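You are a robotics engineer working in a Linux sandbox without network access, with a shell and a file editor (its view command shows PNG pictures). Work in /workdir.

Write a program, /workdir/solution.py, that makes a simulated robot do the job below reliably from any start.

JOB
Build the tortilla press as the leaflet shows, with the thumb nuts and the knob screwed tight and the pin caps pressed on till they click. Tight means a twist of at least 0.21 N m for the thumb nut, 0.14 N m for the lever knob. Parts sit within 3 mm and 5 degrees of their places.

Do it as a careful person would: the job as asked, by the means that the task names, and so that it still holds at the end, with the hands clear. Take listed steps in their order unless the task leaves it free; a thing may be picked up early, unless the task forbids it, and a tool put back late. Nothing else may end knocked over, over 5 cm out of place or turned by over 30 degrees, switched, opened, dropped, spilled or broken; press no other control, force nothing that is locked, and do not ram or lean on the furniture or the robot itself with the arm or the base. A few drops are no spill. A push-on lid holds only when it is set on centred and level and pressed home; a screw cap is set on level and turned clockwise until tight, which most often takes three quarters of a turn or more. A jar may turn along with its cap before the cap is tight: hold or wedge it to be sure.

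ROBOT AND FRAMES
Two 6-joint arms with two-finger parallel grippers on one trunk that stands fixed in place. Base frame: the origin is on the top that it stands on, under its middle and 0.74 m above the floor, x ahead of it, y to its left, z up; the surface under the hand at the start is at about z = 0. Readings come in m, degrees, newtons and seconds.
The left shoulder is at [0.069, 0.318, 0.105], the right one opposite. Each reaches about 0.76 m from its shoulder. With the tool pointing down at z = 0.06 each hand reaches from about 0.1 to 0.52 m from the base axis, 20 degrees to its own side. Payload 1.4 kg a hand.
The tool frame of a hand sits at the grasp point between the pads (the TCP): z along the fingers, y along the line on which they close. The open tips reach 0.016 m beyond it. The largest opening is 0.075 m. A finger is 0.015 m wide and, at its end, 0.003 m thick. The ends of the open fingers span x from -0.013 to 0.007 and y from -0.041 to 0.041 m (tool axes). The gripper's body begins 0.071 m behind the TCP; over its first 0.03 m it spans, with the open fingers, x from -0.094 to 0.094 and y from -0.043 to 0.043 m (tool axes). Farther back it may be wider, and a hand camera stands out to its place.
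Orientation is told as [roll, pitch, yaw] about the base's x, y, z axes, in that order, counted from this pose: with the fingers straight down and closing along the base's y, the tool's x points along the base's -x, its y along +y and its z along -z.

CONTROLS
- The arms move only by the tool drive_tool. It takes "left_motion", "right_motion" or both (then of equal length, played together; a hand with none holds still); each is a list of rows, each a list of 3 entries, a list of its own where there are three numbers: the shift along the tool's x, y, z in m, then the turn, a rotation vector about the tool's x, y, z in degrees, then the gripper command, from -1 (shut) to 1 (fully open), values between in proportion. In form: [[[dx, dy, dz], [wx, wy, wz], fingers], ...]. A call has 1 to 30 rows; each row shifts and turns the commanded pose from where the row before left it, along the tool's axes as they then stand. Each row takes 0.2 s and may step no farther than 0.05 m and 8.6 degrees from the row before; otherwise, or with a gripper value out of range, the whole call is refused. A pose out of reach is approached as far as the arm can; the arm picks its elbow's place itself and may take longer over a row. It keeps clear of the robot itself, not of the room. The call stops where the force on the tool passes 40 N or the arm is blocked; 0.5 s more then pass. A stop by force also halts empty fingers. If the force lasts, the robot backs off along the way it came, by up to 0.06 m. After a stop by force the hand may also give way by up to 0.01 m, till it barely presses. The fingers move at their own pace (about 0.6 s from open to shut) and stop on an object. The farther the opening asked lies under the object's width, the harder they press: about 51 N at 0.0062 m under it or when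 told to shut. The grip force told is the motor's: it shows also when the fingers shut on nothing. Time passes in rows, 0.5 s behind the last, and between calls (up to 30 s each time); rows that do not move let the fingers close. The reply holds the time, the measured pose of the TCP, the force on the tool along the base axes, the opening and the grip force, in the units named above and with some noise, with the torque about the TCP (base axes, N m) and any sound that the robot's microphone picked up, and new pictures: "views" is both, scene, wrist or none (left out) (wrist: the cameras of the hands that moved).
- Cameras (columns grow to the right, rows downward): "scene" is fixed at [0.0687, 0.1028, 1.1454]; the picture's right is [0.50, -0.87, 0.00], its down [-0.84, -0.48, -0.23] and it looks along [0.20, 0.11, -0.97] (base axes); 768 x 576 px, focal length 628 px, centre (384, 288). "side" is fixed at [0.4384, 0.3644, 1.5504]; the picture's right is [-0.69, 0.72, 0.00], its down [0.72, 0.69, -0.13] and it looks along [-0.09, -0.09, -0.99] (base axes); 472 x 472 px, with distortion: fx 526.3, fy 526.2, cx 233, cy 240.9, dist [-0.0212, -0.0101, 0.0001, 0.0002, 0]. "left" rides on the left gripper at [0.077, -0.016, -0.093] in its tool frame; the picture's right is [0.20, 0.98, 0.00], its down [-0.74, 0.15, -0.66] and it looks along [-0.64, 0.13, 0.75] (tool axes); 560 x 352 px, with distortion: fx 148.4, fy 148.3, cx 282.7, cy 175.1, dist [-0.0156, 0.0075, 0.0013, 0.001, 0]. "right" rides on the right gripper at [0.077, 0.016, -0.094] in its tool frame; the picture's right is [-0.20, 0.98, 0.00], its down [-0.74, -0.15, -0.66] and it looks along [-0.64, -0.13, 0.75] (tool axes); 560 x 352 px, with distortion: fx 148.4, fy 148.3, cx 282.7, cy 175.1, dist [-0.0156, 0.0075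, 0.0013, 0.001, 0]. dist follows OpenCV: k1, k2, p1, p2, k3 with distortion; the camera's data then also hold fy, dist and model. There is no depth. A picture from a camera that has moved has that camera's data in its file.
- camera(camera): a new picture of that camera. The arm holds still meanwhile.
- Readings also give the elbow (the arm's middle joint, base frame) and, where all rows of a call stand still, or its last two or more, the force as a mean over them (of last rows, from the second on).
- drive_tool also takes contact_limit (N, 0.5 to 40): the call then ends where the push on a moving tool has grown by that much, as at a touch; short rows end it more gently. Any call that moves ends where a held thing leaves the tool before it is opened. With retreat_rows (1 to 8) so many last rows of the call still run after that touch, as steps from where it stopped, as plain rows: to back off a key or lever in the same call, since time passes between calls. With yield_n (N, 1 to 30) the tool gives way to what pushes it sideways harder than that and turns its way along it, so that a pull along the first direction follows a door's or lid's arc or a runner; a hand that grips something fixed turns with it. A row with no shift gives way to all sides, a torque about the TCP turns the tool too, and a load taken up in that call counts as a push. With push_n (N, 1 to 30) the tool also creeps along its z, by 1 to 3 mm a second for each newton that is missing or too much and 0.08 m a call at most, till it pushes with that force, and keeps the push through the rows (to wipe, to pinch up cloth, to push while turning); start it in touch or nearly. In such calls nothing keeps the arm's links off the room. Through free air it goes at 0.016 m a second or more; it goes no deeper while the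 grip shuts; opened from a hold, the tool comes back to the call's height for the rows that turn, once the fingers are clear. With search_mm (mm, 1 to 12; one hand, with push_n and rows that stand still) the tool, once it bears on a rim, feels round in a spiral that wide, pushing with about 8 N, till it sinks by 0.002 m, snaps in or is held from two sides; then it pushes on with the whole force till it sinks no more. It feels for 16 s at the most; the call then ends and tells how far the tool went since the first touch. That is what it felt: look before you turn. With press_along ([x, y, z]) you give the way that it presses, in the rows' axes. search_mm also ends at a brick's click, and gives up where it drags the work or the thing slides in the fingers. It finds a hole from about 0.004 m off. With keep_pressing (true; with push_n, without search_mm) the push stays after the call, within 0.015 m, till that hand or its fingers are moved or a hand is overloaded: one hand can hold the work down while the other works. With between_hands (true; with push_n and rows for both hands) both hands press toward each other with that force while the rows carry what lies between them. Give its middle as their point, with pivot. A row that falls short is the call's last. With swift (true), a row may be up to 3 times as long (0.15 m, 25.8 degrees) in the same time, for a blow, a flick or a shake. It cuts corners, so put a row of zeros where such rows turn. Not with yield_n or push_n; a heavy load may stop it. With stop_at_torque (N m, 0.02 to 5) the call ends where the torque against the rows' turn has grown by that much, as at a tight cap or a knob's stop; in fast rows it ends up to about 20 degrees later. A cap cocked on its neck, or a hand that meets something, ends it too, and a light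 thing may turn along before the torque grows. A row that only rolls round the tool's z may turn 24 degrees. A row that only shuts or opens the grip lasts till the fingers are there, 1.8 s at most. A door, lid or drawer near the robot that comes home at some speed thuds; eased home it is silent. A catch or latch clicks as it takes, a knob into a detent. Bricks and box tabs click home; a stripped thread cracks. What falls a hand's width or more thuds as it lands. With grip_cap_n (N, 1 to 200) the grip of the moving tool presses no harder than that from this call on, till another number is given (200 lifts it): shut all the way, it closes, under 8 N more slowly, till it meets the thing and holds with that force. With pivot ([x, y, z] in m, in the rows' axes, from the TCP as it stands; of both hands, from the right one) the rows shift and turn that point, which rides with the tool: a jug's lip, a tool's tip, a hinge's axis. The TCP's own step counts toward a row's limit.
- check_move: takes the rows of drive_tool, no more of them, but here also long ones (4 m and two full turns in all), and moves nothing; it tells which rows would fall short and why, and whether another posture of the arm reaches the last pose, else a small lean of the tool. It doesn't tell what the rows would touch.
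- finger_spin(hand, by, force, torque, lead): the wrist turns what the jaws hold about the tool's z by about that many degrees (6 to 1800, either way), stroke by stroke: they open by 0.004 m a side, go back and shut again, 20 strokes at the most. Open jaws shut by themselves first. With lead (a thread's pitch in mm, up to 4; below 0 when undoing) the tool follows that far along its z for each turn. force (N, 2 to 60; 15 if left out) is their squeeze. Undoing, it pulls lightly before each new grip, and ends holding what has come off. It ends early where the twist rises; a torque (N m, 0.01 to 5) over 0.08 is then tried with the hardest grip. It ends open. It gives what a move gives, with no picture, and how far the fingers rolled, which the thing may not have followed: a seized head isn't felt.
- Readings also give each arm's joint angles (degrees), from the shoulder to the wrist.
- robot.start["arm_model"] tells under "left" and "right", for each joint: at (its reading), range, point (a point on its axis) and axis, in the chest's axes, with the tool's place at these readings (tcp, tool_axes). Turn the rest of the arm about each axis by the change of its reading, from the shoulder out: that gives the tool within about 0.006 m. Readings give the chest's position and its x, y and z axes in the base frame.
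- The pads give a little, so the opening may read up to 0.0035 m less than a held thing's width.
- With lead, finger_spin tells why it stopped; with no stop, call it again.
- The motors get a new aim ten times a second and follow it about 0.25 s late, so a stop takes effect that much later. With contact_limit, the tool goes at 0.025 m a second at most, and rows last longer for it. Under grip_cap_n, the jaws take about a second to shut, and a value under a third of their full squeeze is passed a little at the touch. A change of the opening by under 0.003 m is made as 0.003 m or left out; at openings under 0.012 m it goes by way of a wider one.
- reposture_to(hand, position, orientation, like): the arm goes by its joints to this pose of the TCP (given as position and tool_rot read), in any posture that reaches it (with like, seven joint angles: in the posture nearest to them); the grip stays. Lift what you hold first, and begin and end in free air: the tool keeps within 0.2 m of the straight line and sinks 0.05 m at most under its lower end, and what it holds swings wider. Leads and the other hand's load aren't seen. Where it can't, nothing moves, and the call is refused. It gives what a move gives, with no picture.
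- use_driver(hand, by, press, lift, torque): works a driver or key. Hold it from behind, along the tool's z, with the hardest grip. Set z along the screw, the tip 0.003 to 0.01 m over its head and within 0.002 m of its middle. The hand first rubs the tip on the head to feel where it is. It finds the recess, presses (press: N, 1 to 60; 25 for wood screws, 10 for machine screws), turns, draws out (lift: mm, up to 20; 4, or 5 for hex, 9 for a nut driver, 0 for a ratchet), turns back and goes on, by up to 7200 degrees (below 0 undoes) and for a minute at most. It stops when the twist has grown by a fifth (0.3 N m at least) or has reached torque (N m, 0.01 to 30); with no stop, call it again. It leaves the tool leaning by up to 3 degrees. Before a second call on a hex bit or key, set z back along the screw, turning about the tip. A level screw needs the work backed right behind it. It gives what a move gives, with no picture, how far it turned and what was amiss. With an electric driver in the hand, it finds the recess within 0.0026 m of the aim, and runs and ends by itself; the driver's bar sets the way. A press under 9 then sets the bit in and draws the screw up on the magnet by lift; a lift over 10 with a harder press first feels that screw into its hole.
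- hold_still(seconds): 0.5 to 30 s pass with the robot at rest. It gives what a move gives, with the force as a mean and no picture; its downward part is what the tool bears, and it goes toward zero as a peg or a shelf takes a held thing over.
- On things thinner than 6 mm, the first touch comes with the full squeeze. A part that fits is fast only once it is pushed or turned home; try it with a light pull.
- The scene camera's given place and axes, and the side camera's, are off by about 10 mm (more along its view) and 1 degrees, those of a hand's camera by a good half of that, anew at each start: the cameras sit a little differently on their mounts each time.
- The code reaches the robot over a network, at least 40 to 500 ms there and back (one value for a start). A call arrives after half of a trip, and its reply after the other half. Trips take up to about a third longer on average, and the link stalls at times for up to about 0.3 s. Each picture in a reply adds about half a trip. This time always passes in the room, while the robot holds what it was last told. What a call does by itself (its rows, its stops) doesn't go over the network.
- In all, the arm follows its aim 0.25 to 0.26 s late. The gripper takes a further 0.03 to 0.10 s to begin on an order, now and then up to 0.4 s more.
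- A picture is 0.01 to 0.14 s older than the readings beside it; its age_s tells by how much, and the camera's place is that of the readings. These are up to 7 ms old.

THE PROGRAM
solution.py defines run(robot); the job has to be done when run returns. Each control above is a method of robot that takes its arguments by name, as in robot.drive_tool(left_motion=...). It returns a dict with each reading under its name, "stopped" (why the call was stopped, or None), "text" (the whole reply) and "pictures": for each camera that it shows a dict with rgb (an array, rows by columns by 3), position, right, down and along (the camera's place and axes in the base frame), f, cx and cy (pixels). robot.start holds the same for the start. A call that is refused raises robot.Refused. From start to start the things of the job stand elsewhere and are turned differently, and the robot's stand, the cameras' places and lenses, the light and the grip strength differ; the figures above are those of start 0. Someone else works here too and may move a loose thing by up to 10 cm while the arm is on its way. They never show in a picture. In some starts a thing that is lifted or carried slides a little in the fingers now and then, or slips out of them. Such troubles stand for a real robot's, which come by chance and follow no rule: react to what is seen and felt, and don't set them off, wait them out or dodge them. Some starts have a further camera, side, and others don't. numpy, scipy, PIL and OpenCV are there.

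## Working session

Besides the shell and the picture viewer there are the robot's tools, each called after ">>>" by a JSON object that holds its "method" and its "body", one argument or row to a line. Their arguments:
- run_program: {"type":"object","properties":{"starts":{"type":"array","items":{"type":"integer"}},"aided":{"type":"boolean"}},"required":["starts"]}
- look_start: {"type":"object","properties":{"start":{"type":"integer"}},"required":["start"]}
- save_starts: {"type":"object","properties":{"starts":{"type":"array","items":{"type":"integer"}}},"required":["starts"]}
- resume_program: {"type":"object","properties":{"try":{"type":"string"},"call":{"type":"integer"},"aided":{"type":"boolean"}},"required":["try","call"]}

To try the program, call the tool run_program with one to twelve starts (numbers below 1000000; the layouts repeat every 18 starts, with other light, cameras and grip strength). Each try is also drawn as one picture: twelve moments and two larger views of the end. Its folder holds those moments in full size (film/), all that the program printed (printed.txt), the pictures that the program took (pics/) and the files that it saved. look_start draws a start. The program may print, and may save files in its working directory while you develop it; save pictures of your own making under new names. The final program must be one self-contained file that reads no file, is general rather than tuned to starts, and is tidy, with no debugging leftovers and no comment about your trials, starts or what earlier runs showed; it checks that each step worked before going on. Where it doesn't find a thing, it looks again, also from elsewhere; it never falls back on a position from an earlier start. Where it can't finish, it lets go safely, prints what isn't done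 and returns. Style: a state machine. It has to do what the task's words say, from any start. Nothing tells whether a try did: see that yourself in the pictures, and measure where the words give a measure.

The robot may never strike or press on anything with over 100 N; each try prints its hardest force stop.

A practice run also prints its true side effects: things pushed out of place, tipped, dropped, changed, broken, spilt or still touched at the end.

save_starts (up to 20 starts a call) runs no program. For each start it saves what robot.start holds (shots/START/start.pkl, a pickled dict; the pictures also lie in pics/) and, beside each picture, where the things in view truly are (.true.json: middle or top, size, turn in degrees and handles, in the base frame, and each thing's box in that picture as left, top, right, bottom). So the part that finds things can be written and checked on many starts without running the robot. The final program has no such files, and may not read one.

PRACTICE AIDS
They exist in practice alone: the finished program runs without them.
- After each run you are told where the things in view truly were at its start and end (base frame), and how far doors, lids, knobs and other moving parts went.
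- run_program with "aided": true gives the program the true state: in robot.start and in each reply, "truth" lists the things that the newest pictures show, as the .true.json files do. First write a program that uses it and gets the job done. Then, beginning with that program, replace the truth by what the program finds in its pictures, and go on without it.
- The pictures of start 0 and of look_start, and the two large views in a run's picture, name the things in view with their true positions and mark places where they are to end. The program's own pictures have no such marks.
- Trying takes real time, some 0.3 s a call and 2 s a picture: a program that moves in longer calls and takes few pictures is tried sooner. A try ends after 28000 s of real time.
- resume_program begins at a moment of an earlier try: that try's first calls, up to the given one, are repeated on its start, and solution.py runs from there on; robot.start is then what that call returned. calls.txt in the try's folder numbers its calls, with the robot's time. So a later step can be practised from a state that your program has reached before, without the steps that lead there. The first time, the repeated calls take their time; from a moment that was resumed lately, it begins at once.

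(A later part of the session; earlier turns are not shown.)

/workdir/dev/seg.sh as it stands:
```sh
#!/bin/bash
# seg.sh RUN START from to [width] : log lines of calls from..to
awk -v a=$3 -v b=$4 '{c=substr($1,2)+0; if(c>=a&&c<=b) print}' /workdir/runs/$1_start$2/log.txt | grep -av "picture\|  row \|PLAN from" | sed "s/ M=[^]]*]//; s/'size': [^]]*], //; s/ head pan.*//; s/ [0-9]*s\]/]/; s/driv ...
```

>>> {"method": "run_program", "body": {
  "starts": [112,113,114,115,116,117,118,119,120,121,122,123]
}}

```text
start 112: the program ran to its end; ended at 333 s after 111 calls; force stops 0; side effects: press lever bracket is still touched; picture: runs/055_start112/film.png
truly, at the start (base frame, m): press base middle [0.365, 0.055, 0.021], turned -90.0 degrees; hinge bracket middle [0.225, 0.415, 0.025], turned 111.0 degrees; lever bracket middle [0.156, -0.19, 0.046], turned -176.0 degrees; pressing plate middle [0.489, 0.477, 0.031], turned 1.0 degrees; pivot pin middle [0.428, 0.251, 0.011], turned 21.0 degrees; wear pad middle [0.372, -0.251, 0.009], turned -128.0 degrees; press lever middle [0.372, -0.432, 0.017], turned 69.0 degrees; pivot pin middle [0.487, 0.238, 0.011], turned 21.0 degrees; thumb nut middle [0.113, 0.098, 0.008], turned 131.0 degrees; thumb nut middle [0.399, -0.151, 0.008], turned -117.0 degrees; thumb nut middle [0.2, -0.133, 0.008], turned -106.0 degrees; thumb nut middle [0.516, -0.252, 0.008], turned 173.0 degrees; pin cap middle [0.231, -0.089, 0.011], turned -30.0 degrees; pin cap middle [0.306, -0.087, 0.011], turned -23.0 degrees; lever knob middle [0.458, -0.12, 0.017], turned 1.0 degrees; pin rest middle [0.455, 0.234, 0.007], turned -103.0 degrees
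truly, at the end (base frame, m): press base middle [0.365, 0.055, 0.021], turned -90.0 degrees; hinge bracket middle [0.225, 0.415, 0.025], turned 111.0 degrees; lever bracket middle [0.125, -0.204, 0.052], turned -177.0 degrees; pressing plate middle [0.489, 0.477, 0.031], turned 1.0 degrees; pivot pin middle [0.428, 0.251, 0.011], turned 21.0 degrees; wear pad middle [0.372, -0.251, 0.009], turned -128.0 degrees; press lever middle [0.372, -0.432, 0.017], turned 69.0 degrees; pivot pin middle [0.487, 0.238, 0.011], turned 21.0 degrees; thumb nut middle [0.113, 0.098, 0.008], turned 131.0 degrees; thumb nut middle [0.399, -0.151, 0.008], turned -117.0 degrees; thumb nut middle [0.2, -0.133, 0.008], turned -106.0 degrees; thumb nut middle [0.516, -0.252, 0.008], turned 173.0 degrees; pin cap middle [0.231, -0.089, 0.011], turned -30.0 degrees; pin cap middle [0.306, -0.087, 0.011], turned -23.0 degrees; lever knob middle [0.458, -0.12, 0.017], turned 1.0 degrees
lever bracket: no free way for the left arm
lever bracket: no free way for the left arm
lever bracket: no free way for the left arm
lever bracket: no free way for the left arm
lever bracket: no free way for the left arm
lever bracket: no free way for the left arm
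lever bracket: no free way for the left arm

start 113: the program ran to its end; ended at 2691 s after 959 calls; force stops 0; side effects: none; picture: runs/055_start113/film.png
truly, at the start (base frame, m): press base middle [0.319, -0.004, 0.021], turned -92.0 degrees; hinge bracket middle [0.027, 0.152, 0.025], turned 31.0 degrees; lever bracket middle [0.371, -0.286, 0.046], turned -88.0 degrees; pressing plate middle [0.443, 0.422, 0.031], turned 87.0 degrees; pivot pin middle [0.296, 0.175, 0.011], turned 31.0 degrees; wear pad middle [0.168, -0.345, 0.009], turned -27.0 degrees; press lever middle [0.446, -0.503, 0.017], turned -11.0 degrees; pivot pin middle [0.356, 0.172, 0.011], turned 31.0 degrees; thumb nut middle [0.047, -0.069, 0.008], turned 111.0 degrees; thumb nut middle [0.429, 0.137, 0.008], turned -179.0 degrees; thumb nut middle [0.11, -0.077, 0.008], turned -8.0 degrees; thumb nut middle [0.251, -0.257, 0.008], turned 158.0 degrees; pin cap middle [0.404, -0.176, 0.011], turned -21.0 degrees; pin cap middle [0.355, -0.179, 0.011], turned 4.0 degrees; lever knob middle [0.181, -0.271, 0.017], turned 166.0 degrees; pin rest middle [0.326, 0.162, 0.007], turned -93.0 degrees
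truly, at the end (base frame, m): press base middle [0.32, -0.004, 0.021], turned -92.0 degrees; hinge bracket middle [0.438, -0.009, 0.05], turned 87.0 degrees; lever bracket middle [0.202, 0.001, 0.072], turned -92.0 degrees; pressing plate middle [0.341, -0.004, 0.057], turned -92.0 degrees; pivot pin middle [0.438, -0.005, 0.061], turned -2.0 degrees; wear pad middle [0.309, -0.003, 0.085], turned -2.0 degrees; press lever middle [0.31, -0.003, 0.11], turned -93.0 degrees; pivot pin middle [0.201, 0.005, 0.103], turned -2.0 degrees; thumb nut middle [0.435, -0.077, 0.037], turned 41.0 degrees; thumb nut middle [0.199, -0.056, 0.037], turned 124.0 degrees; thumb nut middle [0.204, 0.058, 0.037], turned -44.0 degrees; thumb nut middle [0.44, 0.059, 0.037], turned -150.0 degrees; pin cap middle [0.437, -0.037, 0.061], turned 178.0 degrees; pin cap middle [0.2, -0.027, 0.103], turned 178.0 degrees; lever knob middle [0.416, -0.008, 0.132], turned 135.0 degrees
lever bracket: done
hinge bracket: done
thumb nut 1: done
thumb nut 2: done
thumb nut 3: done
thumb nut 4: done
plate: done
hinge pin: done
hinge cap: done
wear pad: done
lever: done
lever pin: done
lever cap: done
knob: done
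The tortilla press is built.

start 114: the program ran to its end; ended at 3232 s after 1142 calls; force stops 0; side effects: none; picture: runs/055_start114/film.png
truly, at the start (base frame, m): press base middle [0.365, -0.045, 0.021], turned -90.0 degrees; hinge bracket middle [0.098, 0.13, 0.025], turned -179.0 degrees; lever bracket middle [0.339, -0.306, 0.046], turned 89.0 degrees; pressing plate middle [0.545, 0.386, 0.031], turned -18.0 degrees; pivot pin middle [0.315, 0.15, 0.011], turned 30.0 degrees; wear pad middle [0.203, -0.248, 0.009], turned -31.0 degrees; press lever middle [0.323, -0.529, 0.017], turned 67.0 degrees; pivot pin middle [0.375, 0.147, 0.011], turned 30.0 degrees; thumb nut middle [0.332, 0.293, 0.008], turned -10.0 degrees; thumb nut middle [0.449, 0.118, 0.008], turned -14.0 degrees; thumb nut middle [0.449, -0.247, 0.008], turned 88.0 degrees; thumb nut middle [0.561, -0.43, 0.008], turned -166.0 degrees; pin cap middle [0.289, -0.215, 0.011], turned -31.0 degrees; pin cap middle [0.404, -0.182, 0.011], turned -35.0 degrees; lever knob middle [0.458, -0.41, 0.017], turned -22.0 degrees; pin rest middle [0.344, 0.137, 0.007], turned -93.0 degrees
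truly, at the end (base frame, m): press base middle [0.365, -0.045, 0.021], turned -90.0 degrees; hinge bracket middle [0.484, -0.046, 0.05], turned 90.0 degrees; lever bracket middle [0.248, -0.044, 0.072], turned 90.0 degrees; pressing plate middle [0.387, -0.046, 0.057], turned -90.0 degrees; pivot pin middle [0.483, -0.043, 0.061], turned 0.0 degrees; wear pad middle [0.356, -0.046, 0.085], turned -1.0 degrees; press lever middle [0.357, -0.045, 0.11], turned -90.0 degrees; pivot pin middle [0.248, -0.042, 0.103], turned 0.0 degrees; thumb nut middle [0.247, -0.102, 0.037], turned -93.0 degrees; thumb nut middle [0.483, 0.023, 0.037], turned -30.0 degrees; thumb nut middle [0.247, 0.012, 0.037], turned 127.0 degrees; thumb nut middle [0.483, -0.113, 0.037], turned -167.0 degrees; pin cap middle [0.484, -0.074, 0.061], turned -179.0 degrees; pin cap middle [0.247, -0.073, 0.103], turned 180.0 degrees; lever knob middle [0.464, -0.046, 0.132], turned 22.0 degrees
lever bracket: done
hinge bracket: done
thumb nut 1: done
thumb nut 2: done
thumb nut 3: done
thumb nut 4: done
plate: done
hinge pin: done
hinge cap: done
wear pad: done
lever: the lever slipped out of the fingers
lever: done
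lever pin: done
lever cap: done
knob: done
The tortilla press is built.

start 115: the program ran to its end; ended at 2485 s after 913 calls; force stops 0; side effects: none; picture: runs/055_start115/film.png
truly, at the start (base frame, m): press base middle [0.355, 0.138, 0.021], turned -87.0 degrees; hinge bracket middle [0.159, 0.4, 0.025], turned -175.0 degrees; lever bracket middle [0.161, -0.057, 0.046], turned -51.0 degrees; pressing plate middle [0.496, 0.499, 0.031], turned -90.0 degrees; pivot pin middle [0.39, 0.317, 0.011], turned 40.0 degrees; wear pad middle [0.474, -0.048, 0.009], turned -91.0 degrees; press lever middle [0.461, -0.3, 0.017], turned -142.0 degrees; pivot pin middle [0.449, 0.323, 0.011], turned 40.0 degrees; thumb nut middle [0.241, 0.54, 0.008], turned 117.0 degrees; thumb nut middle [0.497, 0.36, 0.008], turned 94.0 degrees; thumb nut middle [0.299, 0.391, 0.008], turned 106.0 degrees; thumb nut middle [0.402, -0.076, 0.008], turned -11.0 degrees; pin cap middle [0.349, -0.029, 0.011], turned -38.0 degrees; pin cap middle [0.392, -0.011, 0.011], turned -31.0 degrees; lever knob middle [0.333, -0.136, 0.017], turned -63.0 degrees; pin rest middle [0.421, 0.309, 0.007], turned -84.0 degrees
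truly, at the end (base frame, m): press base middle [0.355, 0.138, 0.021], turned -86.0 degrees; hinge bracket middle [0.472, 0.145, 0.05], turned -86.0 degrees; lever bracket middle [0.238, 0.131, 0.072], turned 94.0 degrees; pressing plate middle [0.375, 0.14, 0.057], turned -87.0 degrees; pivot pin middle [0.472, 0.149, 0.061], turned -176.0 degrees; wear pad middle [0.344, 0.137, 0.085], turned -176.0 degrees; press lever middle [0.348, 0.139, 0.11], turned -86.0 degrees; pivot pin middle [0.238, 0.135, 0.103], turned -176.0 degrees; thumb nut middle [0.233, 0.187, 0.037], turned 70.0 degrees; thumb nut middle [0.468, 0.214, 0.037], turned 43.0 degrees; thumb nut middle [0.241, 0.074, 0.037], turned 25.0 degrees; thumb nut middle [0.477, 0.078, 0.037], turned -17.0 degrees; pin cap middle [0.474, 0.118, 0.061], turned 4.0 degrees; pin cap middle [0.24, 0.103, 0.103], turned -176.0 degrees; lever knob middle [0.454, 0.146, 0.132], turned -29.0 degrees
lever bracket: done
hinge bracket: done
thumb nut 1: done
thumb nut 2: done
thumb nut 3: done
thumb nut 4: done
plate: done
hinge pin: done
hinge cap: done
wear pad: done
lever: done
lever pin: done
lever cap: done
knob: done
The tortilla press is built.

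start 116: the program ran to its end; ended at 2899 s after 1011 calls; force stops 0; side effects: none; picture: runs/055_start116/film.png
truly, at the start (base frame, m): press base middle [0.349, 0.255, 0.021], turned -90.0 degrees; hinge bracket middle [0.259, 0.54, 0.025], turned -141.0 degrees; lever bracket middle [0.086, 0.119, 0.046], turned -77.0 degrees; pressing plate middle [0.533, 0.668, 0.031], turned -109.0 degrees; pivot pin middle [0.361, 0.42, 0.011], turned 37.0 degrees; wear pad middle [0.433, -0.176, 0.009], turned -176.0 degrees; press lever middle [0.608, -0.11, 0.017], turned 32.0 degrees; pivot pin middle [0.421, 0.423, 0.011], turned 37.0 degrees; thumb nut middle [0.258, 0.426, 0.008], turned -168.0 degrees; thumb nut middle [0.499, 0.421, 0.008], turned 150.0 degrees; thumb nut middle [0.455, 0.041, 0.008], turned -146.0 degrees; thumb nut middle [0.287, 0.019, 0.008], turned -173.0 degrees; pin cap middle [0.352, 0.086, 0.011], turned -43.0 degrees; pin cap middle [0.462, 0.087, 0.011], turned -10.0 degrees; lever knob middle [0.395, 0.039, 0.017], turned -85.0 degrees; pin rest middle [0.391, 0.41, 0.007], turned -87.0 degrees
truly, at the end (base frame, m): press base middle [0.348, 0.255, 0.021], turned -90.0 degrees; hinge bracket middle [0.467, 0.256, 0.05], turned 90.0 degrees; lever bracket middle [0.231, 0.257, 0.072], turned -90.0 degrees; pressing plate middle [0.37, 0.256, 0.057], turned -90.0 degrees; pivot pin middle [0.467, 0.259, 0.061], turned -2.0 degrees; wear pad middle [0.34, 0.255, 0.085], turned 180.0 degrees; press lever middle [0.339, 0.256, 0.11], turned -91.0 degrees; pivot pin middle [0.23, 0.26, 0.103], turned -1.0 degrees; thumb nut middle [0.231, 0.313, 0.037], turned -177.0 degrees; thumb nut middle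 [0.467, 0.323, 0.037], turned 114.0 degrees; thumb nut middle [0.466, 0.187, 0.037], turned -150.0 degrees; thumb nut middle [0.23, 0.199, 0.037], turned 163.0 degrees; pin cap middle [0.466, 0.228, 0.061], turned -2.0 degrees; pin cap middle [0.23, 0.229, 0.103], turned -1.0 degrees; lever knob middle [0.446, 0.255, 0.132], turned -50.0 degrees; pin rest middle [0.391, 0.41, 0.007], turned -87.0 degrees
lever bracket: done
hinge bracket: done
thumb nut 1: done
thumb nut 2: done
thumb nut 3: done
thumb nut 4: done
plate: done
hinge pin: done
hinge cap: done
wear pad: done
lever: done
lever pin: done
lever cap: done
knob: done
The tortilla press is built.

start 117: the program ran to its end; ended at 2747 s after 1019 calls; force stops 0; side effects: none; picture: runs/055_start117/film.png
truly, at the start (base frame, m): press base middle [0.329, 0.097, 0.021], turned -89.0 degrees; hinge bracket middle [0.273, 0.461, 0.025], turned 90.0 degrees; lever bracket middle [0.106, -0.127, 0.046], turned -121.0 degrees; pressing plate middle [0.459, 0.493, 0.031], turned -180.0 degrees; pivot pin middle [0.315, 0.292, 0.011], turned 11.0 degrees; wear pad middle [0.351, -0.168, 0.009], turned -59.0 degrees; press lever middle [0.331, -0.368, 0.017], turned 106.0 degrees; pivot pin middle [0.371, 0.27, 0.011], turned 11.0 degrees; thumb nut middle [0.18, 0.288, 0.008], turned 121.0 degrees; thumb nut middle [0.09, 0.124, 0.008], turned 180.0 degrees; thumb nut middle [0.286, -0.248, 0.008], turned 59.0 degrees; thumb nut middle [0.583, -0.231, 0.008], turned 26.0 degrees; pin cap middle [0.246, -0.033, 0.011], turned -11.0 degrees; pin cap middle [0.348, -0.059, 0.011], turned -18.0 degrees; lever knob middle [0.435, -0.175, 0.017], turned 16.0 degrees; pin rest middle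 [0.339, 0.271, 0.007], turned -112.0 degrees
truly, at the end (base frame, m): press base middle [0.329, 0.095, 0.021], turned -88.0 degrees; hinge bracket middle [0.447, 0.099, 0.05], turned 92.0 degrees; lever bracket middle [0.211, 0.091, 0.072], turned 92.0 degrees; pressing plate middle [0.349, 0.096, 0.057], turned -88.0 degrees; pivot pin middle [0.446, 0.102, 0.061], turned -179.0 degrees; wear pad middle [0.318, 0.095, 0.085], turned 1.0 degrees; press lever middle [0.32, 0.095, 0.11], turned -88.0 degrees; pivot pin middle [0.21, 0.094, 0.103], turned -178.0 degrees; thumb nut middle [0.445, 0.167, 0.037], turned 110.0 degrees; thumb nut middle [0.213, 0.035, 0.037], turned 167.0 degrees; thumb nut middle [0.209, 0.148, 0.037], turned 96.0 degrees; thumb nut middle [0.449, 0.031, 0.037], turned 36.0 degrees; pin cap middle [0.447, 0.071, 0.061], turned -179.0 degrees; pin cap middle [0.211, 0.062, 0.103], turned -178.0 degrees; lever knob middle [0.426, 0.099, 0.132], turned 48.0 degrees; pin rest middle [0.339, 0.271, 0.007], turned -112.0 degrees
lever bracket: done
hinge bracket: done
thumb nut 1: done
thumb nut 2: done
thumb nut 3: done
thumb nut 4: done
plate: done
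hinge pin: done
hinge cap: done
wear pad: the left hand met something
wear pad: done
lever: done
lever pin: done
lever cap: done
knob: the left hand met something
knob: done
The tortilla press is built.

start 118: the program ran to its end; ended at 2593 s after 969 calls; force stops 0; side effects: none; picture: runs/055_start118/film.png
truly, at the start (base frame, m): press base middle [0.366, -0.062, 0.021], turned -87.0 degrees; hinge bracket middle [0.166, 0.148, 0.025], turned -10.0 degrees; lever bracket middle [0.301, -0.291, 0.046], turned 161.0 degrees; pressing plate middle [0.452, 0.365, 0.031], turned -91.0 degrees; pivot pin middle [0.34, 0.143, 0.011], turned 25.0 degrees; wear pad middle [0.478, -0.22, 0.009], turned 44.0 degrees; press lever middle [0.513, -0.47, 0.017], turned -95.0 degrees; pivot pin middle [0.4, 0.134, 0.011], turned 25.0 degrees; thumb nut middle [0.135, 0.069, 0.008], turned 135.0 degrees; thumb nut middle [0.459, 0.176, 0.008], turned 128.0 degrees; thumb nut middle [0.144, 0.009, 0.008], turned -35.0 degrees; thumb nut middle [0.376, -0.397, 0.008], turned -141.0 degrees; pin cap middle [0.266, -0.218, 0.011], turned -37.0 degrees; pin cap middle [0.329, -0.197, 0.011], turned -14.0 degrees; lever knob middle [0.633, -0.35, 0.017], turned -97.0 degrees; pin rest middle [0.369, 0.127, 0.007], turned -98.0 degrees
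truly, at the end (base frame, m): press base middle [0.366, -0.062, 0.021], turned -87.0 degrees; hinge bracket middle [0.484, -0.056, 0.05], turned -86.0 degrees; lever bracket middle [0.248, -0.068, 0.072], turned 94.0 degrees; pressing plate middle [0.387, -0.061, 0.057], turned -87.0 degrees; pivot pin middle [0.484, -0.053, 0.061], turned 3.0 degrees; wear pad middle [0.356, -0.062, 0.085], turned 3.0 degrees; press lever middle [0.358, -0.062, 0.11], turned -87.0 degrees; pivot pin middle [0.248, -0.066, 0.103], turned 4.0 degrees; thumb nut middle [0.48, 0.013, 0.037], turned 133.0 degrees; thumb nut middle [0.252, -0.125, 0.037], turned 64.0 degrees; thumb nut middle [0.245, -0.012, 0.037], turned -72.0 degrees; thumb nut middle [0.488, -0.123, 0.037], turned -114.0 degrees; pin cap middle [0.25, -0.097, 0.103], turned -176.0 degrees; pin cap middle [0.486, -0.084, 0.061], turned -176.0 degrees; lever knob middle [0.464, -0.056, 0.132], turned -62.0 degrees
lever bracket: done
hinge bracket: done
thumb nut 1: done
thumb nut 2: done
thumb nut 3: done
thumb nut 4: done
plate: done
hinge pin: done
hinge cap: done
wear pad: done
lever: done
lever pin: done
lever cap: done
knob: done
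The tortilla press is built.

start 119: the program ran to its end; ended at 2485 s after 945 calls; force stops 0; side effects: none; picture: runs/055_start119/film.png
truly, at the start (base frame, m): press base middle [0.365, 0.155, 0.021], turned -90.0 degrees; hinge bracket middle [0.239, 0.564, 0.025], turned -71.0 degrees; lever bracket middle [0.469, -0.063, 0.046], turned -89.0 degrees; pressing plate middle [0.451, 0.547, 0.031], turned 23.0 degrees; pivot pin middle [0.343, 0.31, 0.011], turned 26.0 degrees; wear pad middle [0.374, -0.074, 0.009], turned 171.0 degrees; press lever middle [0.3, -0.308, 0.017], turned 150.0 degrees; pivot pin middle [0.403, 0.303, 0.011], turned 26.0 degrees; thumb nut middle [0.151, -0.036, 0.008], turned 76.0 degrees; thumb nut middle [0.473, 0.332, 0.008], turned 18.0 degrees; thumb nut middle [0.147, 0.107, 0.008], turned -30.0 degrees; thumb nut middle [0.093, 0.032, 0.008], turned 145.0 degrees; pin cap middle [0.299, 0.019, 0.011], turned -62.0 degrees; pin cap middle [0.38, 0.01, 0.011], turned -62.0 degrees; lever knob middle [0.181, -0.119, 0.017], turned 178.0 degrees; pin rest middle [0.372, 0.295, 0.007], turned -97.0 degrees
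truly, at the end (base frame, m): press base middle [0.365, 0.155, 0.021], turned -90.0 degrees; hinge bracket middle [0.483, 0.154, 0.051], turned -90.0 degrees; lever bracket middle [0.248, 0.155, 0.072], turned -90.0 degrees; pressing plate middle [0.386, 0.154, 0.057], turned -90.0 degrees; pivot pin middle [0.483, 0.156, 0.061], turned -1.0 degrees; wear pad middle [0.356, 0.154, 0.085], turned -180.0 degrees; press lever middle [0.357, 0.155, 0.11], turned -90.0 degrees; pivot pin middle [0.247, 0.158, 0.103], turned 1.0 degrees; thumb nut middle [0.247, 0.211, 0.037], turned 165.0 degrees; thumb nut middle [0.247, 0.097, 0.037], turned -89.0 degrees; thumb nut middle [0.483, 0.087, 0.037], turned -130.0 degrees; thumb nut middle [0.483, 0.223, 0.037], turned -112.0 degrees; pin cap middle [0.482, 0.125, 0.061], turned -1.0 degrees; pin cap middle [0.248, 0.127, 0.103], turned -179.0 degrees; lever knob middle [0.463, 0.155, 0.132], turned -121.0 degrees
lever bracket: done
hinge bracket: done
thumb nut 1: done
thumb nut 2: the nut slipped out of the fingers
thumb nut 2: done
thumb nut 3: done
thumb nut 4: done
plate: done
hinge pin: done
hinge cap: done
wear pad: done
lever: done
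lever pin: done
lever cap: done
knob: done
The tortilla press is built.

start 120: the program ran to its end; ended at 2944 s after 1043 calls; force stops 0; side effects: none; picture: runs/055_start120/film.png
truly, at the start (base frame, m): press base middle [0.342, -0.045, 0.021], turned -93.0 degrees; hinge bracket middle [0.226, 0.353, 0.025], turned 53.0 degrees; lever bracket middle [0.438, -0.538, 0.046], turned -158.0 degrees; pressing plate middle [0.482, 0.38, 0.031], turned -18.0 degrees; pivot pin middle [0.37, 0.155, 0.011], turned 16.0 degrees; wear pad middle [0.326, -0.314, 0.009], turned -24.0 degrees; press lever middle [0.275, -0.386, 0.017], turned 94.0 degrees; pivot pin middle [0.427, 0.137, 0.011], turned 16.0 degrees; thumb nut middle [0.089, 0.065, 0.008], turned -152.0 degrees; thumb nut middle [0.17, 0.203, 0.008], turned 25.0 degrees; thumb nut middle [0.258, -0.203, 0.008], turned 146.0 degrees; thumb nut middle [0.481, -0.291, 0.008], turned -74.0 degrees; pin cap middle [0.341, -0.249, 0.011], turned -43.0 degrees; pin cap middle [0.337, -0.208, 0.011], turned -15.0 degrees; lever knob middle [0.136, -0.216, 0.017], turned -91.0 degrees; pin rest middle [0.395, 0.135, 0.007], turned -108.0 degrees
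truly, at the end (base frame, m): press base middle [0.342, -0.045, 0.021], turned -93.0 degrees; hinge bracket middle [0.46, -0.053, 0.05], turned 87.0 degrees; lever bracket middle [0.225, -0.039, 0.072], turned -93.0 degrees; pressing plate middle [0.363, -0.048, 0.057], turned -94.0 degrees; pivot pin middle [0.46, -0.05, 0.061], turned -3.0 degrees; wear pad middle [0.332, -0.045, 0.085], turned -4.0 degrees; press lever middle [0.335, -0.045, 0.11], turned -93.0 degrees; pivot pin middle [0.225, -0.037, 0.103], turned -3.0 degrees; thumb nut middle [0.221, -0.095, 0.037], turned 180.0 degrees; thumb nut middle [0.464, 0.016, 0.037], turned -43.0 degrees; thumb nut middle [0.228, 0.019, 0.037], turned 164.0 degrees; thumb nut middle [0.456, -0.12, 0.037], turned 116.0 degrees; pin cap middle [0.458, -0.082, 0.061], turned 177.0 degrees; pin cap middle [0.224, -0.068, 0.103], turned 177.0 degrees; lever knob middle [0.441, -0.052, 0.132], turned 56.0 degrees
lever bracket: done
hinge bracket: the hinge slipped out of the fingers
hinge bracket: the hinge slipped out of the fingers
hinge bracket: done
thumb nut 1: done
thumb nut 2: done
thumb nut 3: the right hand cannot reach there
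thumb nut 3: the nut slipped out of the fingers
thumb nut 3: done
thumb nut 4: done
plate: done
hinge pin: done
hinge cap: done
wear pad: done
lever: done
lever pin: done
lever cap: done
knob: done
The tortilla press is built.

start 121: the program ran to its end; ended at 2823 s after 946 calls; force stops 0; side effects: none; picture: runs/055_start121/film.png
truly, at the start (base frame, m): press base middle [0.311, 0.042, 0.021], turned -84.0 degrees; hinge bracket middle [0.194, 0.382, 0.025], turned -180.0 degrees; lever bracket middle [0.233, -0.162, 0.046], turned -6.0 degrees; pressing plate middle [0.459, 0.417, 0.031], turned -88.0 degrees; pivot pin middle [0.376, 0.227, 0.011], turned 50.0 degrees; wear pad middle [0.299, -0.251, 0.009], turned 5.0 degrees; press lever middle [0.261, -0.462, 0.017], turned 143.0 degrees; pivot pin middle [0.433, 0.244, 0.011], turned 50.0 degrees; thumb nut middle [0.205, 0.195, 0.008], turned 153.0 degrees; thumb nut middle [0.509, 0.155, 0.008], turned 55.0 degrees; thumb nut middle [0.118, -0.195, 0.008], turned -166.0 degrees; thumb nut middle [0.407, -0.22, 0.008], turned -107.0 degrees; pin cap middle [0.261, -0.109, 0.011], turned -24.0 degrees; pin cap middle [0.374, -0.132, 0.011], turned -42.0 degrees; lever knob middle [0.474, -0.286, 0.017], turned 180.0 degrees; pin rest middle [0.408, 0.225, 0.007], turned -73.0 degrees
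truly, at the end (base frame, m): press base middle [0.311, 0.042, 0.021], turned -84.0 degrees; hinge bracket middle [0.428, 0.054, 0.05], turned 96.0 degrees; lever bracket middle [0.193, 0.031, 0.072], turned -84.0 degrees; pressing plate middle [0.331, 0.044, 0.057], turned -84.0 degrees; pivot pin middle [0.193, 0.034, 0.103], turned 6.0 degrees; wear pad middle [0.3, 0.041, 0.085], turned 6.0 degrees; press lever middle [0.302, 0.042, 0.11], turned -84.0 degrees; pivot pin middle [0.427, 0.057, 0.061], turned -174.0 degrees; thumb nut middle [0.199, -0.027, 0.037], turned 91.0 degrees; thumb nut middle [0.421, 0.122, 0.037], turned 23.0 degrees; thumb nut middle [0.435, -0.013, 0.037], turned 68.0 degrees; thumb nut middle [0.187, 0.087, 0.037], turned -71.0 degrees; pin cap middle [0.196, 0.003, 0.103], turned -174.0 degrees; pin cap middle [0.43, 0.025, 0.061], turned -174.0 degrees; lever knob middle [0.408, 0.053, 0.132], turned -121.0 degrees
lever bracket: done
hinge bracket: done
thumb nut 1: done
thumb nut 2: done
thumb nut 3: done
thumb nut 4: done
plate: done
hinge pin: done
hinge cap: done
wear pad: done
lever: done
lever pin: done
lever cap: done
knob: done
The tortilla press is built.

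start 122: the program ran to its end; ended at 2522 s after 979 calls; force stops 0; side effects: none; picture: runs/055_start122/film.png
truly, at the start (base frame, m): press base middle [0.369, 0.242, 0.021], turned -90.0 degrees; hinge bracket middle [0.145, 0.527, 0.025], turned -135.0 degrees; lever bracket middle [0.332, -0.095, 0.046], turned -147.0 degrees; pressing plate middle [0.389, 0.592, 0.031], turned -74.0 degrees; pivot pin middle [0.31, 0.404, 0.011], turned 41.0 degrees; wear pad middle [0.294, 0.063, 0.009], turned 93.0 degrees; press lever middle [0.55, -0.182, 0.017], turned 163.0 degrees; pivot pin middle [0.37, 0.411, 0.011], turned 41.0 degrees; thumb nut middle [0.074, 0.169, 0.008], turned -68.0 degrees; thumb nut middle [0.423, 0.407, 0.008], turned 44.0 degrees; thumb nut middle [0.171, 0.367, 0.008], turned 93.0 degrees; thumb nut middle [0.178, 0.182, 0.008], turned 18.0 degrees; pin cap middle [0.415, 0.063, 0.011], turned -36.0 degrees; pin cap middle [0.424, 0.107, 0.011], turned 2.0 degrees; lever knob middle [0.183, 0.101, 0.017], turned -73.0 degrees; pin rest middle [0.341, 0.397, 0.007], turned -83.0 degrees
truly, at the end (base frame, m): press base middle [0.369, 0.242, 0.021], turned -90.0 degrees; hinge bracket middle [0.488, 0.243, 0.05], turned 90.0 degrees; lever bracket middle [0.251, 0.241, 0.072], turned -90.0 degrees; pressing plate middle [0.39, 0.242, 0.057], turned -90.0 degrees; pivot pin middle [0.488, 0.246, 0.061], turned -1.0 degrees; wear pad middle [0.359, 0.242, 0.085], turned -180.0 degrees; press lever middle [0.36, 0.242, 0.11], turned -89.0 degrees; pivot pin middle [0.251, 0.244, 0.103], turned 0.0 degrees; thumb nut middle [0.487, 0.174, 0.037], turned -136.0 degrees; thumb nut middle [0.251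, 0.298, 0.037], turned 43.0 degrees; thumb nut middle [0.487, 0.31, 0.037], turned 1.0 degrees; thumb nut middle [0.251, 0.184, 0.037], turned -37.0 degrees; pin cap middle [0.487, 0.214, 0.061], turned -1.0 degrees; pin cap middle [0.251, 0.212, 0.103], turned 0.0 degrees; lever knob middle [0.466, 0.243, 0.132], turned -41.0 degrees; pin rest middle [0.341, 0.397, 0.007], turned -83.0 degrees
lever bracket: done
hinge bracket: done
thumb nut 1: done
thumb nut 2: done
thumb nut 3: done
thumb nut 4: done
plate: done
hinge pin: done
hinge cap: done
wear pad: done
lever: done
lever pin: done
lever cap: done
knob: done
The tortilla press is built.

start 123: the program ran to its end; ended at 2756 s after 930 calls; force stops 0; side effects: none; picture: runs/055_start123/film.png
truly, at the start (base frame, m): press base middle [0.3, -0.023, 0.021], turned -90.0 degrees; hinge bracket middle [0.177, 0.325, 0.025], turned -117.0 degrees; lever bracket middle [0.448, -0.282, 0.046], turned 3.0 degrees; pressing plate middle [0.454, 0.435, 0.031], turned 13.0 degrees; pivot pin middle [0.277, 0.175, 0.011], turned 44.0 degrees; wear pad middle [0.42, -0.464, 0.009], turned -161.0 degrees; press lever middle [0.19, -0.449, 0.017], turned -85.0 degrees; pivot pin middle [0.336, 0.185, 0.011], turned 44.0 degrees; thumb nut middle [0.203, 0.148, 0.008], turned 163.0 degrees; thumb nut middle [0.395, 0.155, 0.008], turned -46.0 degrees; thumb nut middle [0.331, -0.26, 0.008], turned -22.0 degrees; thumb nut middle [0.443, -0.196, 0.008], turned -123.0 degrees; pin cap middle [0.26, -0.187, 0.011], turned -49.0 degrees; pin cap middle [0.321, -0.197, 0.011], turned -53.0 degrees; lever knob middle [0.221, -0.299, 0.017], turned -66.0 degrees; pin rest middle [0.309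, 0.169, 0.007], turned -80.0 degrees
truly, at the end (base frame, m): press base middle [0.3, -0.023, 0.021], turned -90.0 degrees; hinge bracket middle [0.419, -0.023, 0.051], turned -90.0 degrees; lever bracket middle [0.183, -0.024, 0.072], turned -90.0 degrees; pressing plate middle [0.321, -0.023, 0.057], turned -90.0 degrees; pivot pin middle [0.418, -0.02, 0.061], turned 0.0 degrees; wear pad middle [0.291, -0.024, 0.085], turned 180.0 degrees; press lever middle [0.293, -0.024, 0.11], turned -90.0 degrees; pivot pin middle [0.183, -0.022, 0.103], turned 0.0 degrees; thumb nut middle [0.182, -0.08, 0.037], turned 89.0 degrees; thumb nut middle [0.418, 0.044, 0.037], turned -71.0 degrees; thumb nut middle [0.182, 0.034, 0.037], turned 15.0 degrees; thumb nut middle [0.418, -0.092, 0.037], turned -159.0 degrees; pin cap middle [0.418, -0.051, 0.061], turned 180.0 degrees; pin cap middle [0.183, -0.053, 0.103], turned 180.0 degrees; lever knob middle [0.399, -0.024, 0.132], turned 25.0 degrees
lever bracket: done
hinge bracket: done
thumb nut 1: done
thumb nut 2: done
thumb nut 3: done
thumb nut 4: done
plate: done
hinge pin: done
hinge cap: done
wear pad: done
lever: done
lever pin: done
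lever cap: done
knob: done
The tortilla press is built.
```

```bash
cd /workdir; bash dev/seg.sh 055 112 36 111 210 | grep -v '   see' | head -90
```

```text
[36] see base OK 0.68/202 d [-0. 0. -0. 0. 0. -0.] sd [0.49 0.22 1.02 0.12 0.17 0.09] 0.04s
[36] see plate OK 0.51/238 d [0. -0. -0. -0. 0. 0.] sd [0.32 0.51 0.94 0.16 0.12 0.09] 0.04s
[36] see rest OK 0.42/34 d [-0. 0. 0. -0. 0. -0.] sd [0.47 0.36 0.9 0.12 0.17 0.44] 0.03s
[36] see pad OK 0.70/37 d [0. -0. 0. -0. 0. -0.] sd [0.33 0.55 1.28 0.16 0.13 0.3 ] 0.02s
[36] see pin NO 0.13/23 d [0.1 -0. -0. -0. 0. -0.1] sd [0.71 0.92 1.46 0.17 0.12 1.14] 0.02s
[36] see pin OK 0.20/25 d [0.2 0. -0. -0. 0. -0.3] sd [0.76 0.69 1.45 0.17 0.12 1.36] 0.02s
[36] see knob OK 0.58/25 d [0. 0. -0. -0. -0. 0.] sd [0.58 0.29 1.09 0.12 0.17 0.2 ] 0.02s
[36] see nut OK 0.65/20 d [-0. -0. -0. 0. -0. 0.] sd [0.5 0.33 1.36 0.12 0.17 0.2 ] 0.02s
[36] see nut OK 0.57/18 d [-0. -0. -0. 0. 0. -0.] sd [0.58 0.31 1.15 0.12 0.17 0.2 ] 0.02s
[36] see nut NO 0.56/11 d [-0. 0. -0. 0. 0. -0.] sd [0.69 0.44 1.23 0.12 0.17 0.2 ] 0.02s
[36] see cap OK 0.43/20 0.43/20 0.45/18 d [-0. 0. -0. -0. -0. -0.1] sd [0.55 0.36 1.32 0.21 0.24 2.78] 0.09s
[36] see cap NO 0.30/12 0.29/12 0.33/10 d [-0. -0. -0. 0. -0. -0.1] sd [0.68 0.64 1.18 0.17 0.12 4.65] 0.05s
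[36] see leaflet OK 0.75/404 d [-0.1 0.1 -0. -0. -0. 0. ] sd [4.16 4.12 4.09 1.01 1.01 1.03] 0.04s
[36] SCAN found [] missing [fork] 0.6s
[37] l n=30 p=[329.53 203.02 232.6 ] lag=[-0.44 -0.58 1.7 ] dq=[-0.22 -0.19 -0.21 0.07 0.13 0.04] F=[-4.0, 0.2, -4.2] w=75.0/0.1 
[38] l n=7 p=[372.92 254.56 224.49] lag=[-0.29 -0.57 1.9 ] dq=[-0.13 -0.03 -0.41 0.29 0.05 0.02] F=[1.8, -1.2, 1.2] w=75.0/0.1 
[39] see base OK 0.62/264 d [-0.5 0.8 -0.1 0.1 0.1 -0. ] sd [0.28 0.25 0.61 0.14 0.14 0.13] 0.05s
[39] see plate OK 0.61/207 d [0.1 0.5 -0.5 0.1 0. 0.1] sd [0.3 0.41 0.48 0.13 0.13 0.1 ] 0.04s
[39] see rest OK 0.54/106 d [-0.1 -0. 0. 0. 0. 0. ] sd [0.27 0.26 0.42 0.12 0.14 0.4 ] 0.03s
[39] see nut OK 0.61/70 d [0. -0.2 -0. -0. -0. 0. ] sd [0.37 0.32 0.49 0.13 0.12 0.21] 0.03s
[39] SCAN found [] missing [fork] 0.3s
[40] r n=16 p=[371.27 -262.68 214.07] lag=[-0.39 0.37 -1.2 ] dq=[0.12 0.1 0.12 0.05 -0.09 0.05] F=[-0.7, -0.7, -0.9] w=75.0/0.0 
[41] see base NO - d [-0. 0. 0. 0. 0. 0.] sd [1.13 0.87 1.23 0.21 0.2 0.16] 0.02s
[41] see lever OK 0.71/171 d [0.1 -0.5 -0.4 -0.1 -0. 0. ] sd [0.67 0.47 0.55 0.15 0.17 0.14] 0.04s
[41] see pad OK 0.84/80 d [-0.2 0.2 -0.1 0. 0. 0. ] sd [0.35 0.3 0.55 0.15 0.15 0.29] 0.03s
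[41] see pin NO 0.11/82 d [-0.5 0.1 -0.1 -0. 0. 0. ] sd [0.86 0.9 0.79 0.16 0.14 1.15] 0.03s
[41] FORGET pin [176.72 -166.65 11.18]
[41] see pin NO 0.08/78 d [-0.1 0. 0. 0. -0. 0.1] sd [0.89 0.64 0.74 0.16 0.14 1.37] 0.02s
[41] see nut OK 0.68/51 d [-0.1 -0.1 0. 0. 0. 0. ] sd [0.37 0.34 0.56 0.13 0.15 0.22] 0.03s
[41] see nut OK 0.60/51 d [-0.1 -0.1 -0.2 -0. 0. -0. ] sd [0.28 0.29 0.57 0.13 0.15 0.22] 0.03s
[41] see nut OK 0.73/36 d [0.1 -0.1 0.1 0. -0. -0. ] sd [0.35 0.38 0.59 0.13 0.14 0.21] 0.03s
[41] see cap OK 0.50/94 0.52/89 0.50/95 d [0.1 -0.3 0.4 -0. -0. -0.5] sd [0.31 0.26 0.52 0.21 0.22 1.8 ] 0.16s
[41] see cap MOVED 0.30/68 0.34/66 0.56/62 d [0.8 0.1 -0. 0. -0. -83.5] sd [0.81 0.9 0.63 0.21 0.23 2.59] 0.10s
[41] SCAN found [(fork, [159.0, -190.0])] missing [pin] 0.8s
[42] see base OK 0.64/132 d [-0. 0. 0. -0. -0. -0.] sd [0.25 0.31 0.45 0.07 0.08 0.08] 0.06s
[42] see plate OK 0.65/634 d [0. 0. 0. -0. -0. -0.] sd [0.19 0.3 0.53 0.08 0.07 0.07] 0.06s
[42] see lever OK 0.73/206 d [0. 0. -0. -0. -0. 0.] sd [0.42 0.42 0.49 0.08 0.08 0.08] 0.04s
[42] see hinge OK 0.68/299 d [0. -0. -0.1 -0. -0. 0. ] sd [0.16 0.25 0.63 0.08 0.09 0.07] 0.04s
[42] see fork OK 0.65/127 d [-0.1 0.2 -0. 0. -0. 0.1] sd [0.52 0.36 0.56 0.09 0.08 0.31] 0.05s
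[42] see rest OK 0.49/71 d [0. -0. -0. 0. -0. -0.] sd [0.33 0.24 0.47 0.08 0.09 0.38] 0.04s
[42] see pad OK 0.75/114 d [-0. 0. 0. -0. 0. 0.] sd [0.27 0.43 0.46 0.09 0.08 0.26] 0.04s
[42] see knob OK 0.66/31 d [-0. -0. -0. -0. -0. 0.] sd [0.33 0.4 0.42 0.08 0.09 0.19] 0.04s
[42] see nut OK 0.72/27 d [-0. 0. -0. 0. -0. 0.] sd [0.26 0.44 0.52 0.08 0.09 0.19] 0.04s
[42] see nut OK 0.73/27 d [0. 0. -0. 0. 0. -0.] sd [0.3 0.41 0.44 0.08 0.09 0.19] 0.04s
[42] see nut OK 0.68/30 d [0. 0. -0. 0. 0. 0.] sd [0.39 0.49 0.44 0.08 0.09 0.19] 0.04s
[42] see cap OK 0.50/43 0.50/43 0.51/41 d [-0. 0. 0. 0. 0. 0.] sd [0.3 0.43 0.55 0.19 0.19 1.74] 0.17s
[42] see cap OK 0.43/33 0.44/29 0.44/29 d [-0. 0.1 -0. -0. -0. 0.3] sd [0.58 0.72 0.57 0.19 0.19 2.5 ] 0.06s
[42] see leaflet OK 0.76/325 d [0.1 -0.2 0. 0. -0. -0. ] sd [4.11 4.12 4.04 1.01 1. 1.02] 0.10s
[42] SCAN found [(pin, [436.0, 250.0])] missing [] 1.9s
[43] r n=17 p=[99.75 -528.58 314.27] lag=[0.72 1.46 0.78] dq=[0.25 0.2 -0.55 0.65 -0.07 0.19] F=[0.4, -0.3, 1.8] w=75.0/0.1 
[44] l n=16 p=[316.06 55.62 167.2 ] lag=[-1.38 1.13 -0.11] dq=[0.27 -0.16 0.18 0.24 -0.6 -0.12] F=[-1.6, 0.6, -0.4] w=75.0/0.0 
[45] see base OK 0.65/501 d [0.1 0.5 0.2 0. -0. -0.1] sd [0.24 0.2 0.3 0.13 0.13 0.11] 0.05s
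[45] see plate OK 0.62/390 d [0.1 0.4 -1.2 0.1 0.1 0.1] sd [0.3 0.4 0.36 0.12 0.09 0.09] 0.04s
[45] see hinge OK 0.55/102 d [0. -0.1 -0.2 -0. -0. 0. ] sd [0.3 0.26 0.37 0.1 0.1 0.09] 0.03s
[45] see rest OK 0.56/91 d [-0. 0.1 -0. -0. -0. -0. ] sd [0.27 0.28 0.3 0.09 0.11 0.37] 0.03s
[45] see pad OK 0.73/299 d [0.1 -0.1 -0.1 -0. -0. 0. ] sd [0.23 0.33 0.29 0.1 0.08 0.24] 0.03s
[45] see pin OK 0.55/39 d [-0.2 -0.2 -0. -0. 0. -0.1] sd [0.49 0.76 0.28 0.07 0.1 1.48] 0.03s
[45] see knob OK 0.65/42 d [-0. -0. -0. 0. 0. 0.] sd [0.31 0.3 0.3 0.07 0.1 0.19] 0.03s
[45] see nut OK 0.59/58 d [0. 0.1 -0. -0. 0. 0. ] sd [0.29 0.3 0.28 0.07 0.1 0.19] 0.03s
[45] see nut OK 0.52/32 d [-0. 0. -0.1 0. 0. 0. ] sd [0.4 0.4 0.38 0.07 0.1 0.19] 0.03s
[45] see cap OK 0.48/104 0.49/106 0.49/106 d [0.2 -0.1 0. 0. 0. 0.5] sd [0.29 0.38 0.41 0.19 0.2 1.73] 0.17s
[45] see leaflet OK 0.74/90 d [0. -0. 0. -0. -0. -0.] sd [4.1 4.12 4.04 1.01 1. 1.02] 0.07s
[45] SCAN found [] missing [] 0.6s
[46] l n=22 p=[95.58 537.52 327.54] lag=[-0.68 -0.36 -0.92] dq=[-0.14 -0.23 0.39 -0.16 0.53 -0.48] F=[1.1, 0.6, 3.3] w=75.0/0.0 
[47] r n=23 p=[341.61 6.07 168.04] lag=[-1.63 -0.65 0.73] dq=[0.14 -0.46 0.52 -0.15 -0.22 0.47] F=[2.6, 1.5, 1.4] w=75.0/0.0 
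[48] see base OK 0.62/694 d [-0.3 -1. -0.4 -0. 0.2 -0. ] sd [0.2 0.27 0.34 0.13 0.13 0.12] 0.05s
[48] see plate OK 0.60/105 d [-0. -0.1 -0.1 -0. 0. -0. ] sd [0.4 0.7 0.58 0.13 0.11 0.12] 0.03s
[48] see hinge OK 0.50/118 d [-0. -0. -0.1 -0. -0. 0. ] sd [0.4 0.33 0.51 0.1 0.12 0.09] 0.03s
[48] see rest OK 0.60/70 d [-0. 0. -0.1 0. -0. -0. ] sd [0.31 0.33 0.34 0.1 0.12 0.37] 0.03s
[48] see pin OK 0.54/19 d [-0. -0. -0. -0. 0. -0.4] sd [0.49 0.77 0.35 0.1 0.12 1.32] 0.03s
[48] see knob OK 0.73/95 d [-0.1 -0.2 -0.1 0. 0. -0. ] sd [0.33 0.2 0.38 0.09 0.12 0.19] 0.03s
[48] see leaflet OK 0.74/248 d [-0.1 0. -0.1 -0. 0. 0. ] sd [4.1 4.11 4.04 1.01 1.01 1.02] 0.10s
[48] SCAN found [] missing [] 0.4s
[49] r n=23 p=[99.91 -532.12 313.32] lag=[1.12 -1.64 0.38] dq=[0.48 0.27 -0.17 -0.2 -0.39 -0.01] F=[0.3, -0.4, -1.0] w=75.0/0.0 
[50] l n=13 p=[449.8 462.59 164.77] lag=[-1.3 1.95 1.12] dq=[0.36 -0.38 0.34 -0.22 -0.19 0.3 ] F=[5.4, 1.9, 2.9] w=75.0/0.2 
[51] see base NO - d [0. 0. 0. 0. 0. 0.] sd [1.21 0.8 1.22 0.18 0.18 0.15] 0.02s
[51] see plate OK 0.58/655 d [1.1 1. -0.8 0.1 -0. 0.1] sd [0.23 0.23 0.36 0.13 0.14 0.11] 0.05s
[51] SCAN found [] missing [] 0.2s
[52] l n=9 p=[410.08 262.66 92.92] lag=[3.24 2.2 -1.03] dq=[0.34 1.05 -1.06 0.44 0.1 0.18] F=[4.1, -0.3, 0.5] w=75.0/0.0 
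[53] see base OK 0.51/602 d [-0.1 -0.2 0.8 -0.1 0. -0. ] sd [0.39 0.38 0.29 0.09 0.12 0.13] 0.05s
[53] see plate OK 0.62/859 d [-0.5 -0.6 -0.2 -0. -0. -0.1] sd [0.23 0.27 0.24 0.11 0.07 0.08] 0.05s
[53] see rest OK 0.58/134 d [0. 0.1 0. -0. 0. 0.1] sd [0.29 0.21 0.25 0.08 0.11 0.3 ] 0.03s
[53] see pin OK 0.31/63 d [-0.1 0.4 -0. -0. 0. -0.1] sd [0.4 0.5 0.25 0.08 0.11 0.86] 0.03s
[53] see knob OK 0.65/73 d [-0.2 -0. -0.1 0. 0. -0. ] sd [0.33 0.3 0.29 0.07 0.11 0.19] 0.03s
[53] see nut OK 0.58/65 d [-0. 0. -0.1 0. -0. -0. ] sd [0.32 0.34 0.27 0.07 0.11 0.19] 0.03s
[53] see nut OK 0.42/25 d [-0.1 -0. -0. 0. 0. -0. ] sd [0.42 0.43 0.36 0.07 0.11 0.19] 0.03s
[53] see leaflet OK 0.73/250 d [-0. -0. 0. 0. 0. -0.] sd [4.09 4.11 4.04 1.01 1.01 1.02] 0.12s
[53] SCAN found [] missing [] 0.5s
[54] l n=13 p=[117.63 97.31 86.22] lag=[0.03 -0.75 0.69] dq=[0.1 0.01 -0.2 0.06 -0.21 0.11] F=[-0.4, 1.5, 0.1] w=75.0/0.0 
[55] see base OK 0.44/513 d [0.5 -0.2 1.1 -0.1 -0.1 0. ] sd [0.47 0.33 0.32 0.14 0.1 0.11] 0.06s
```

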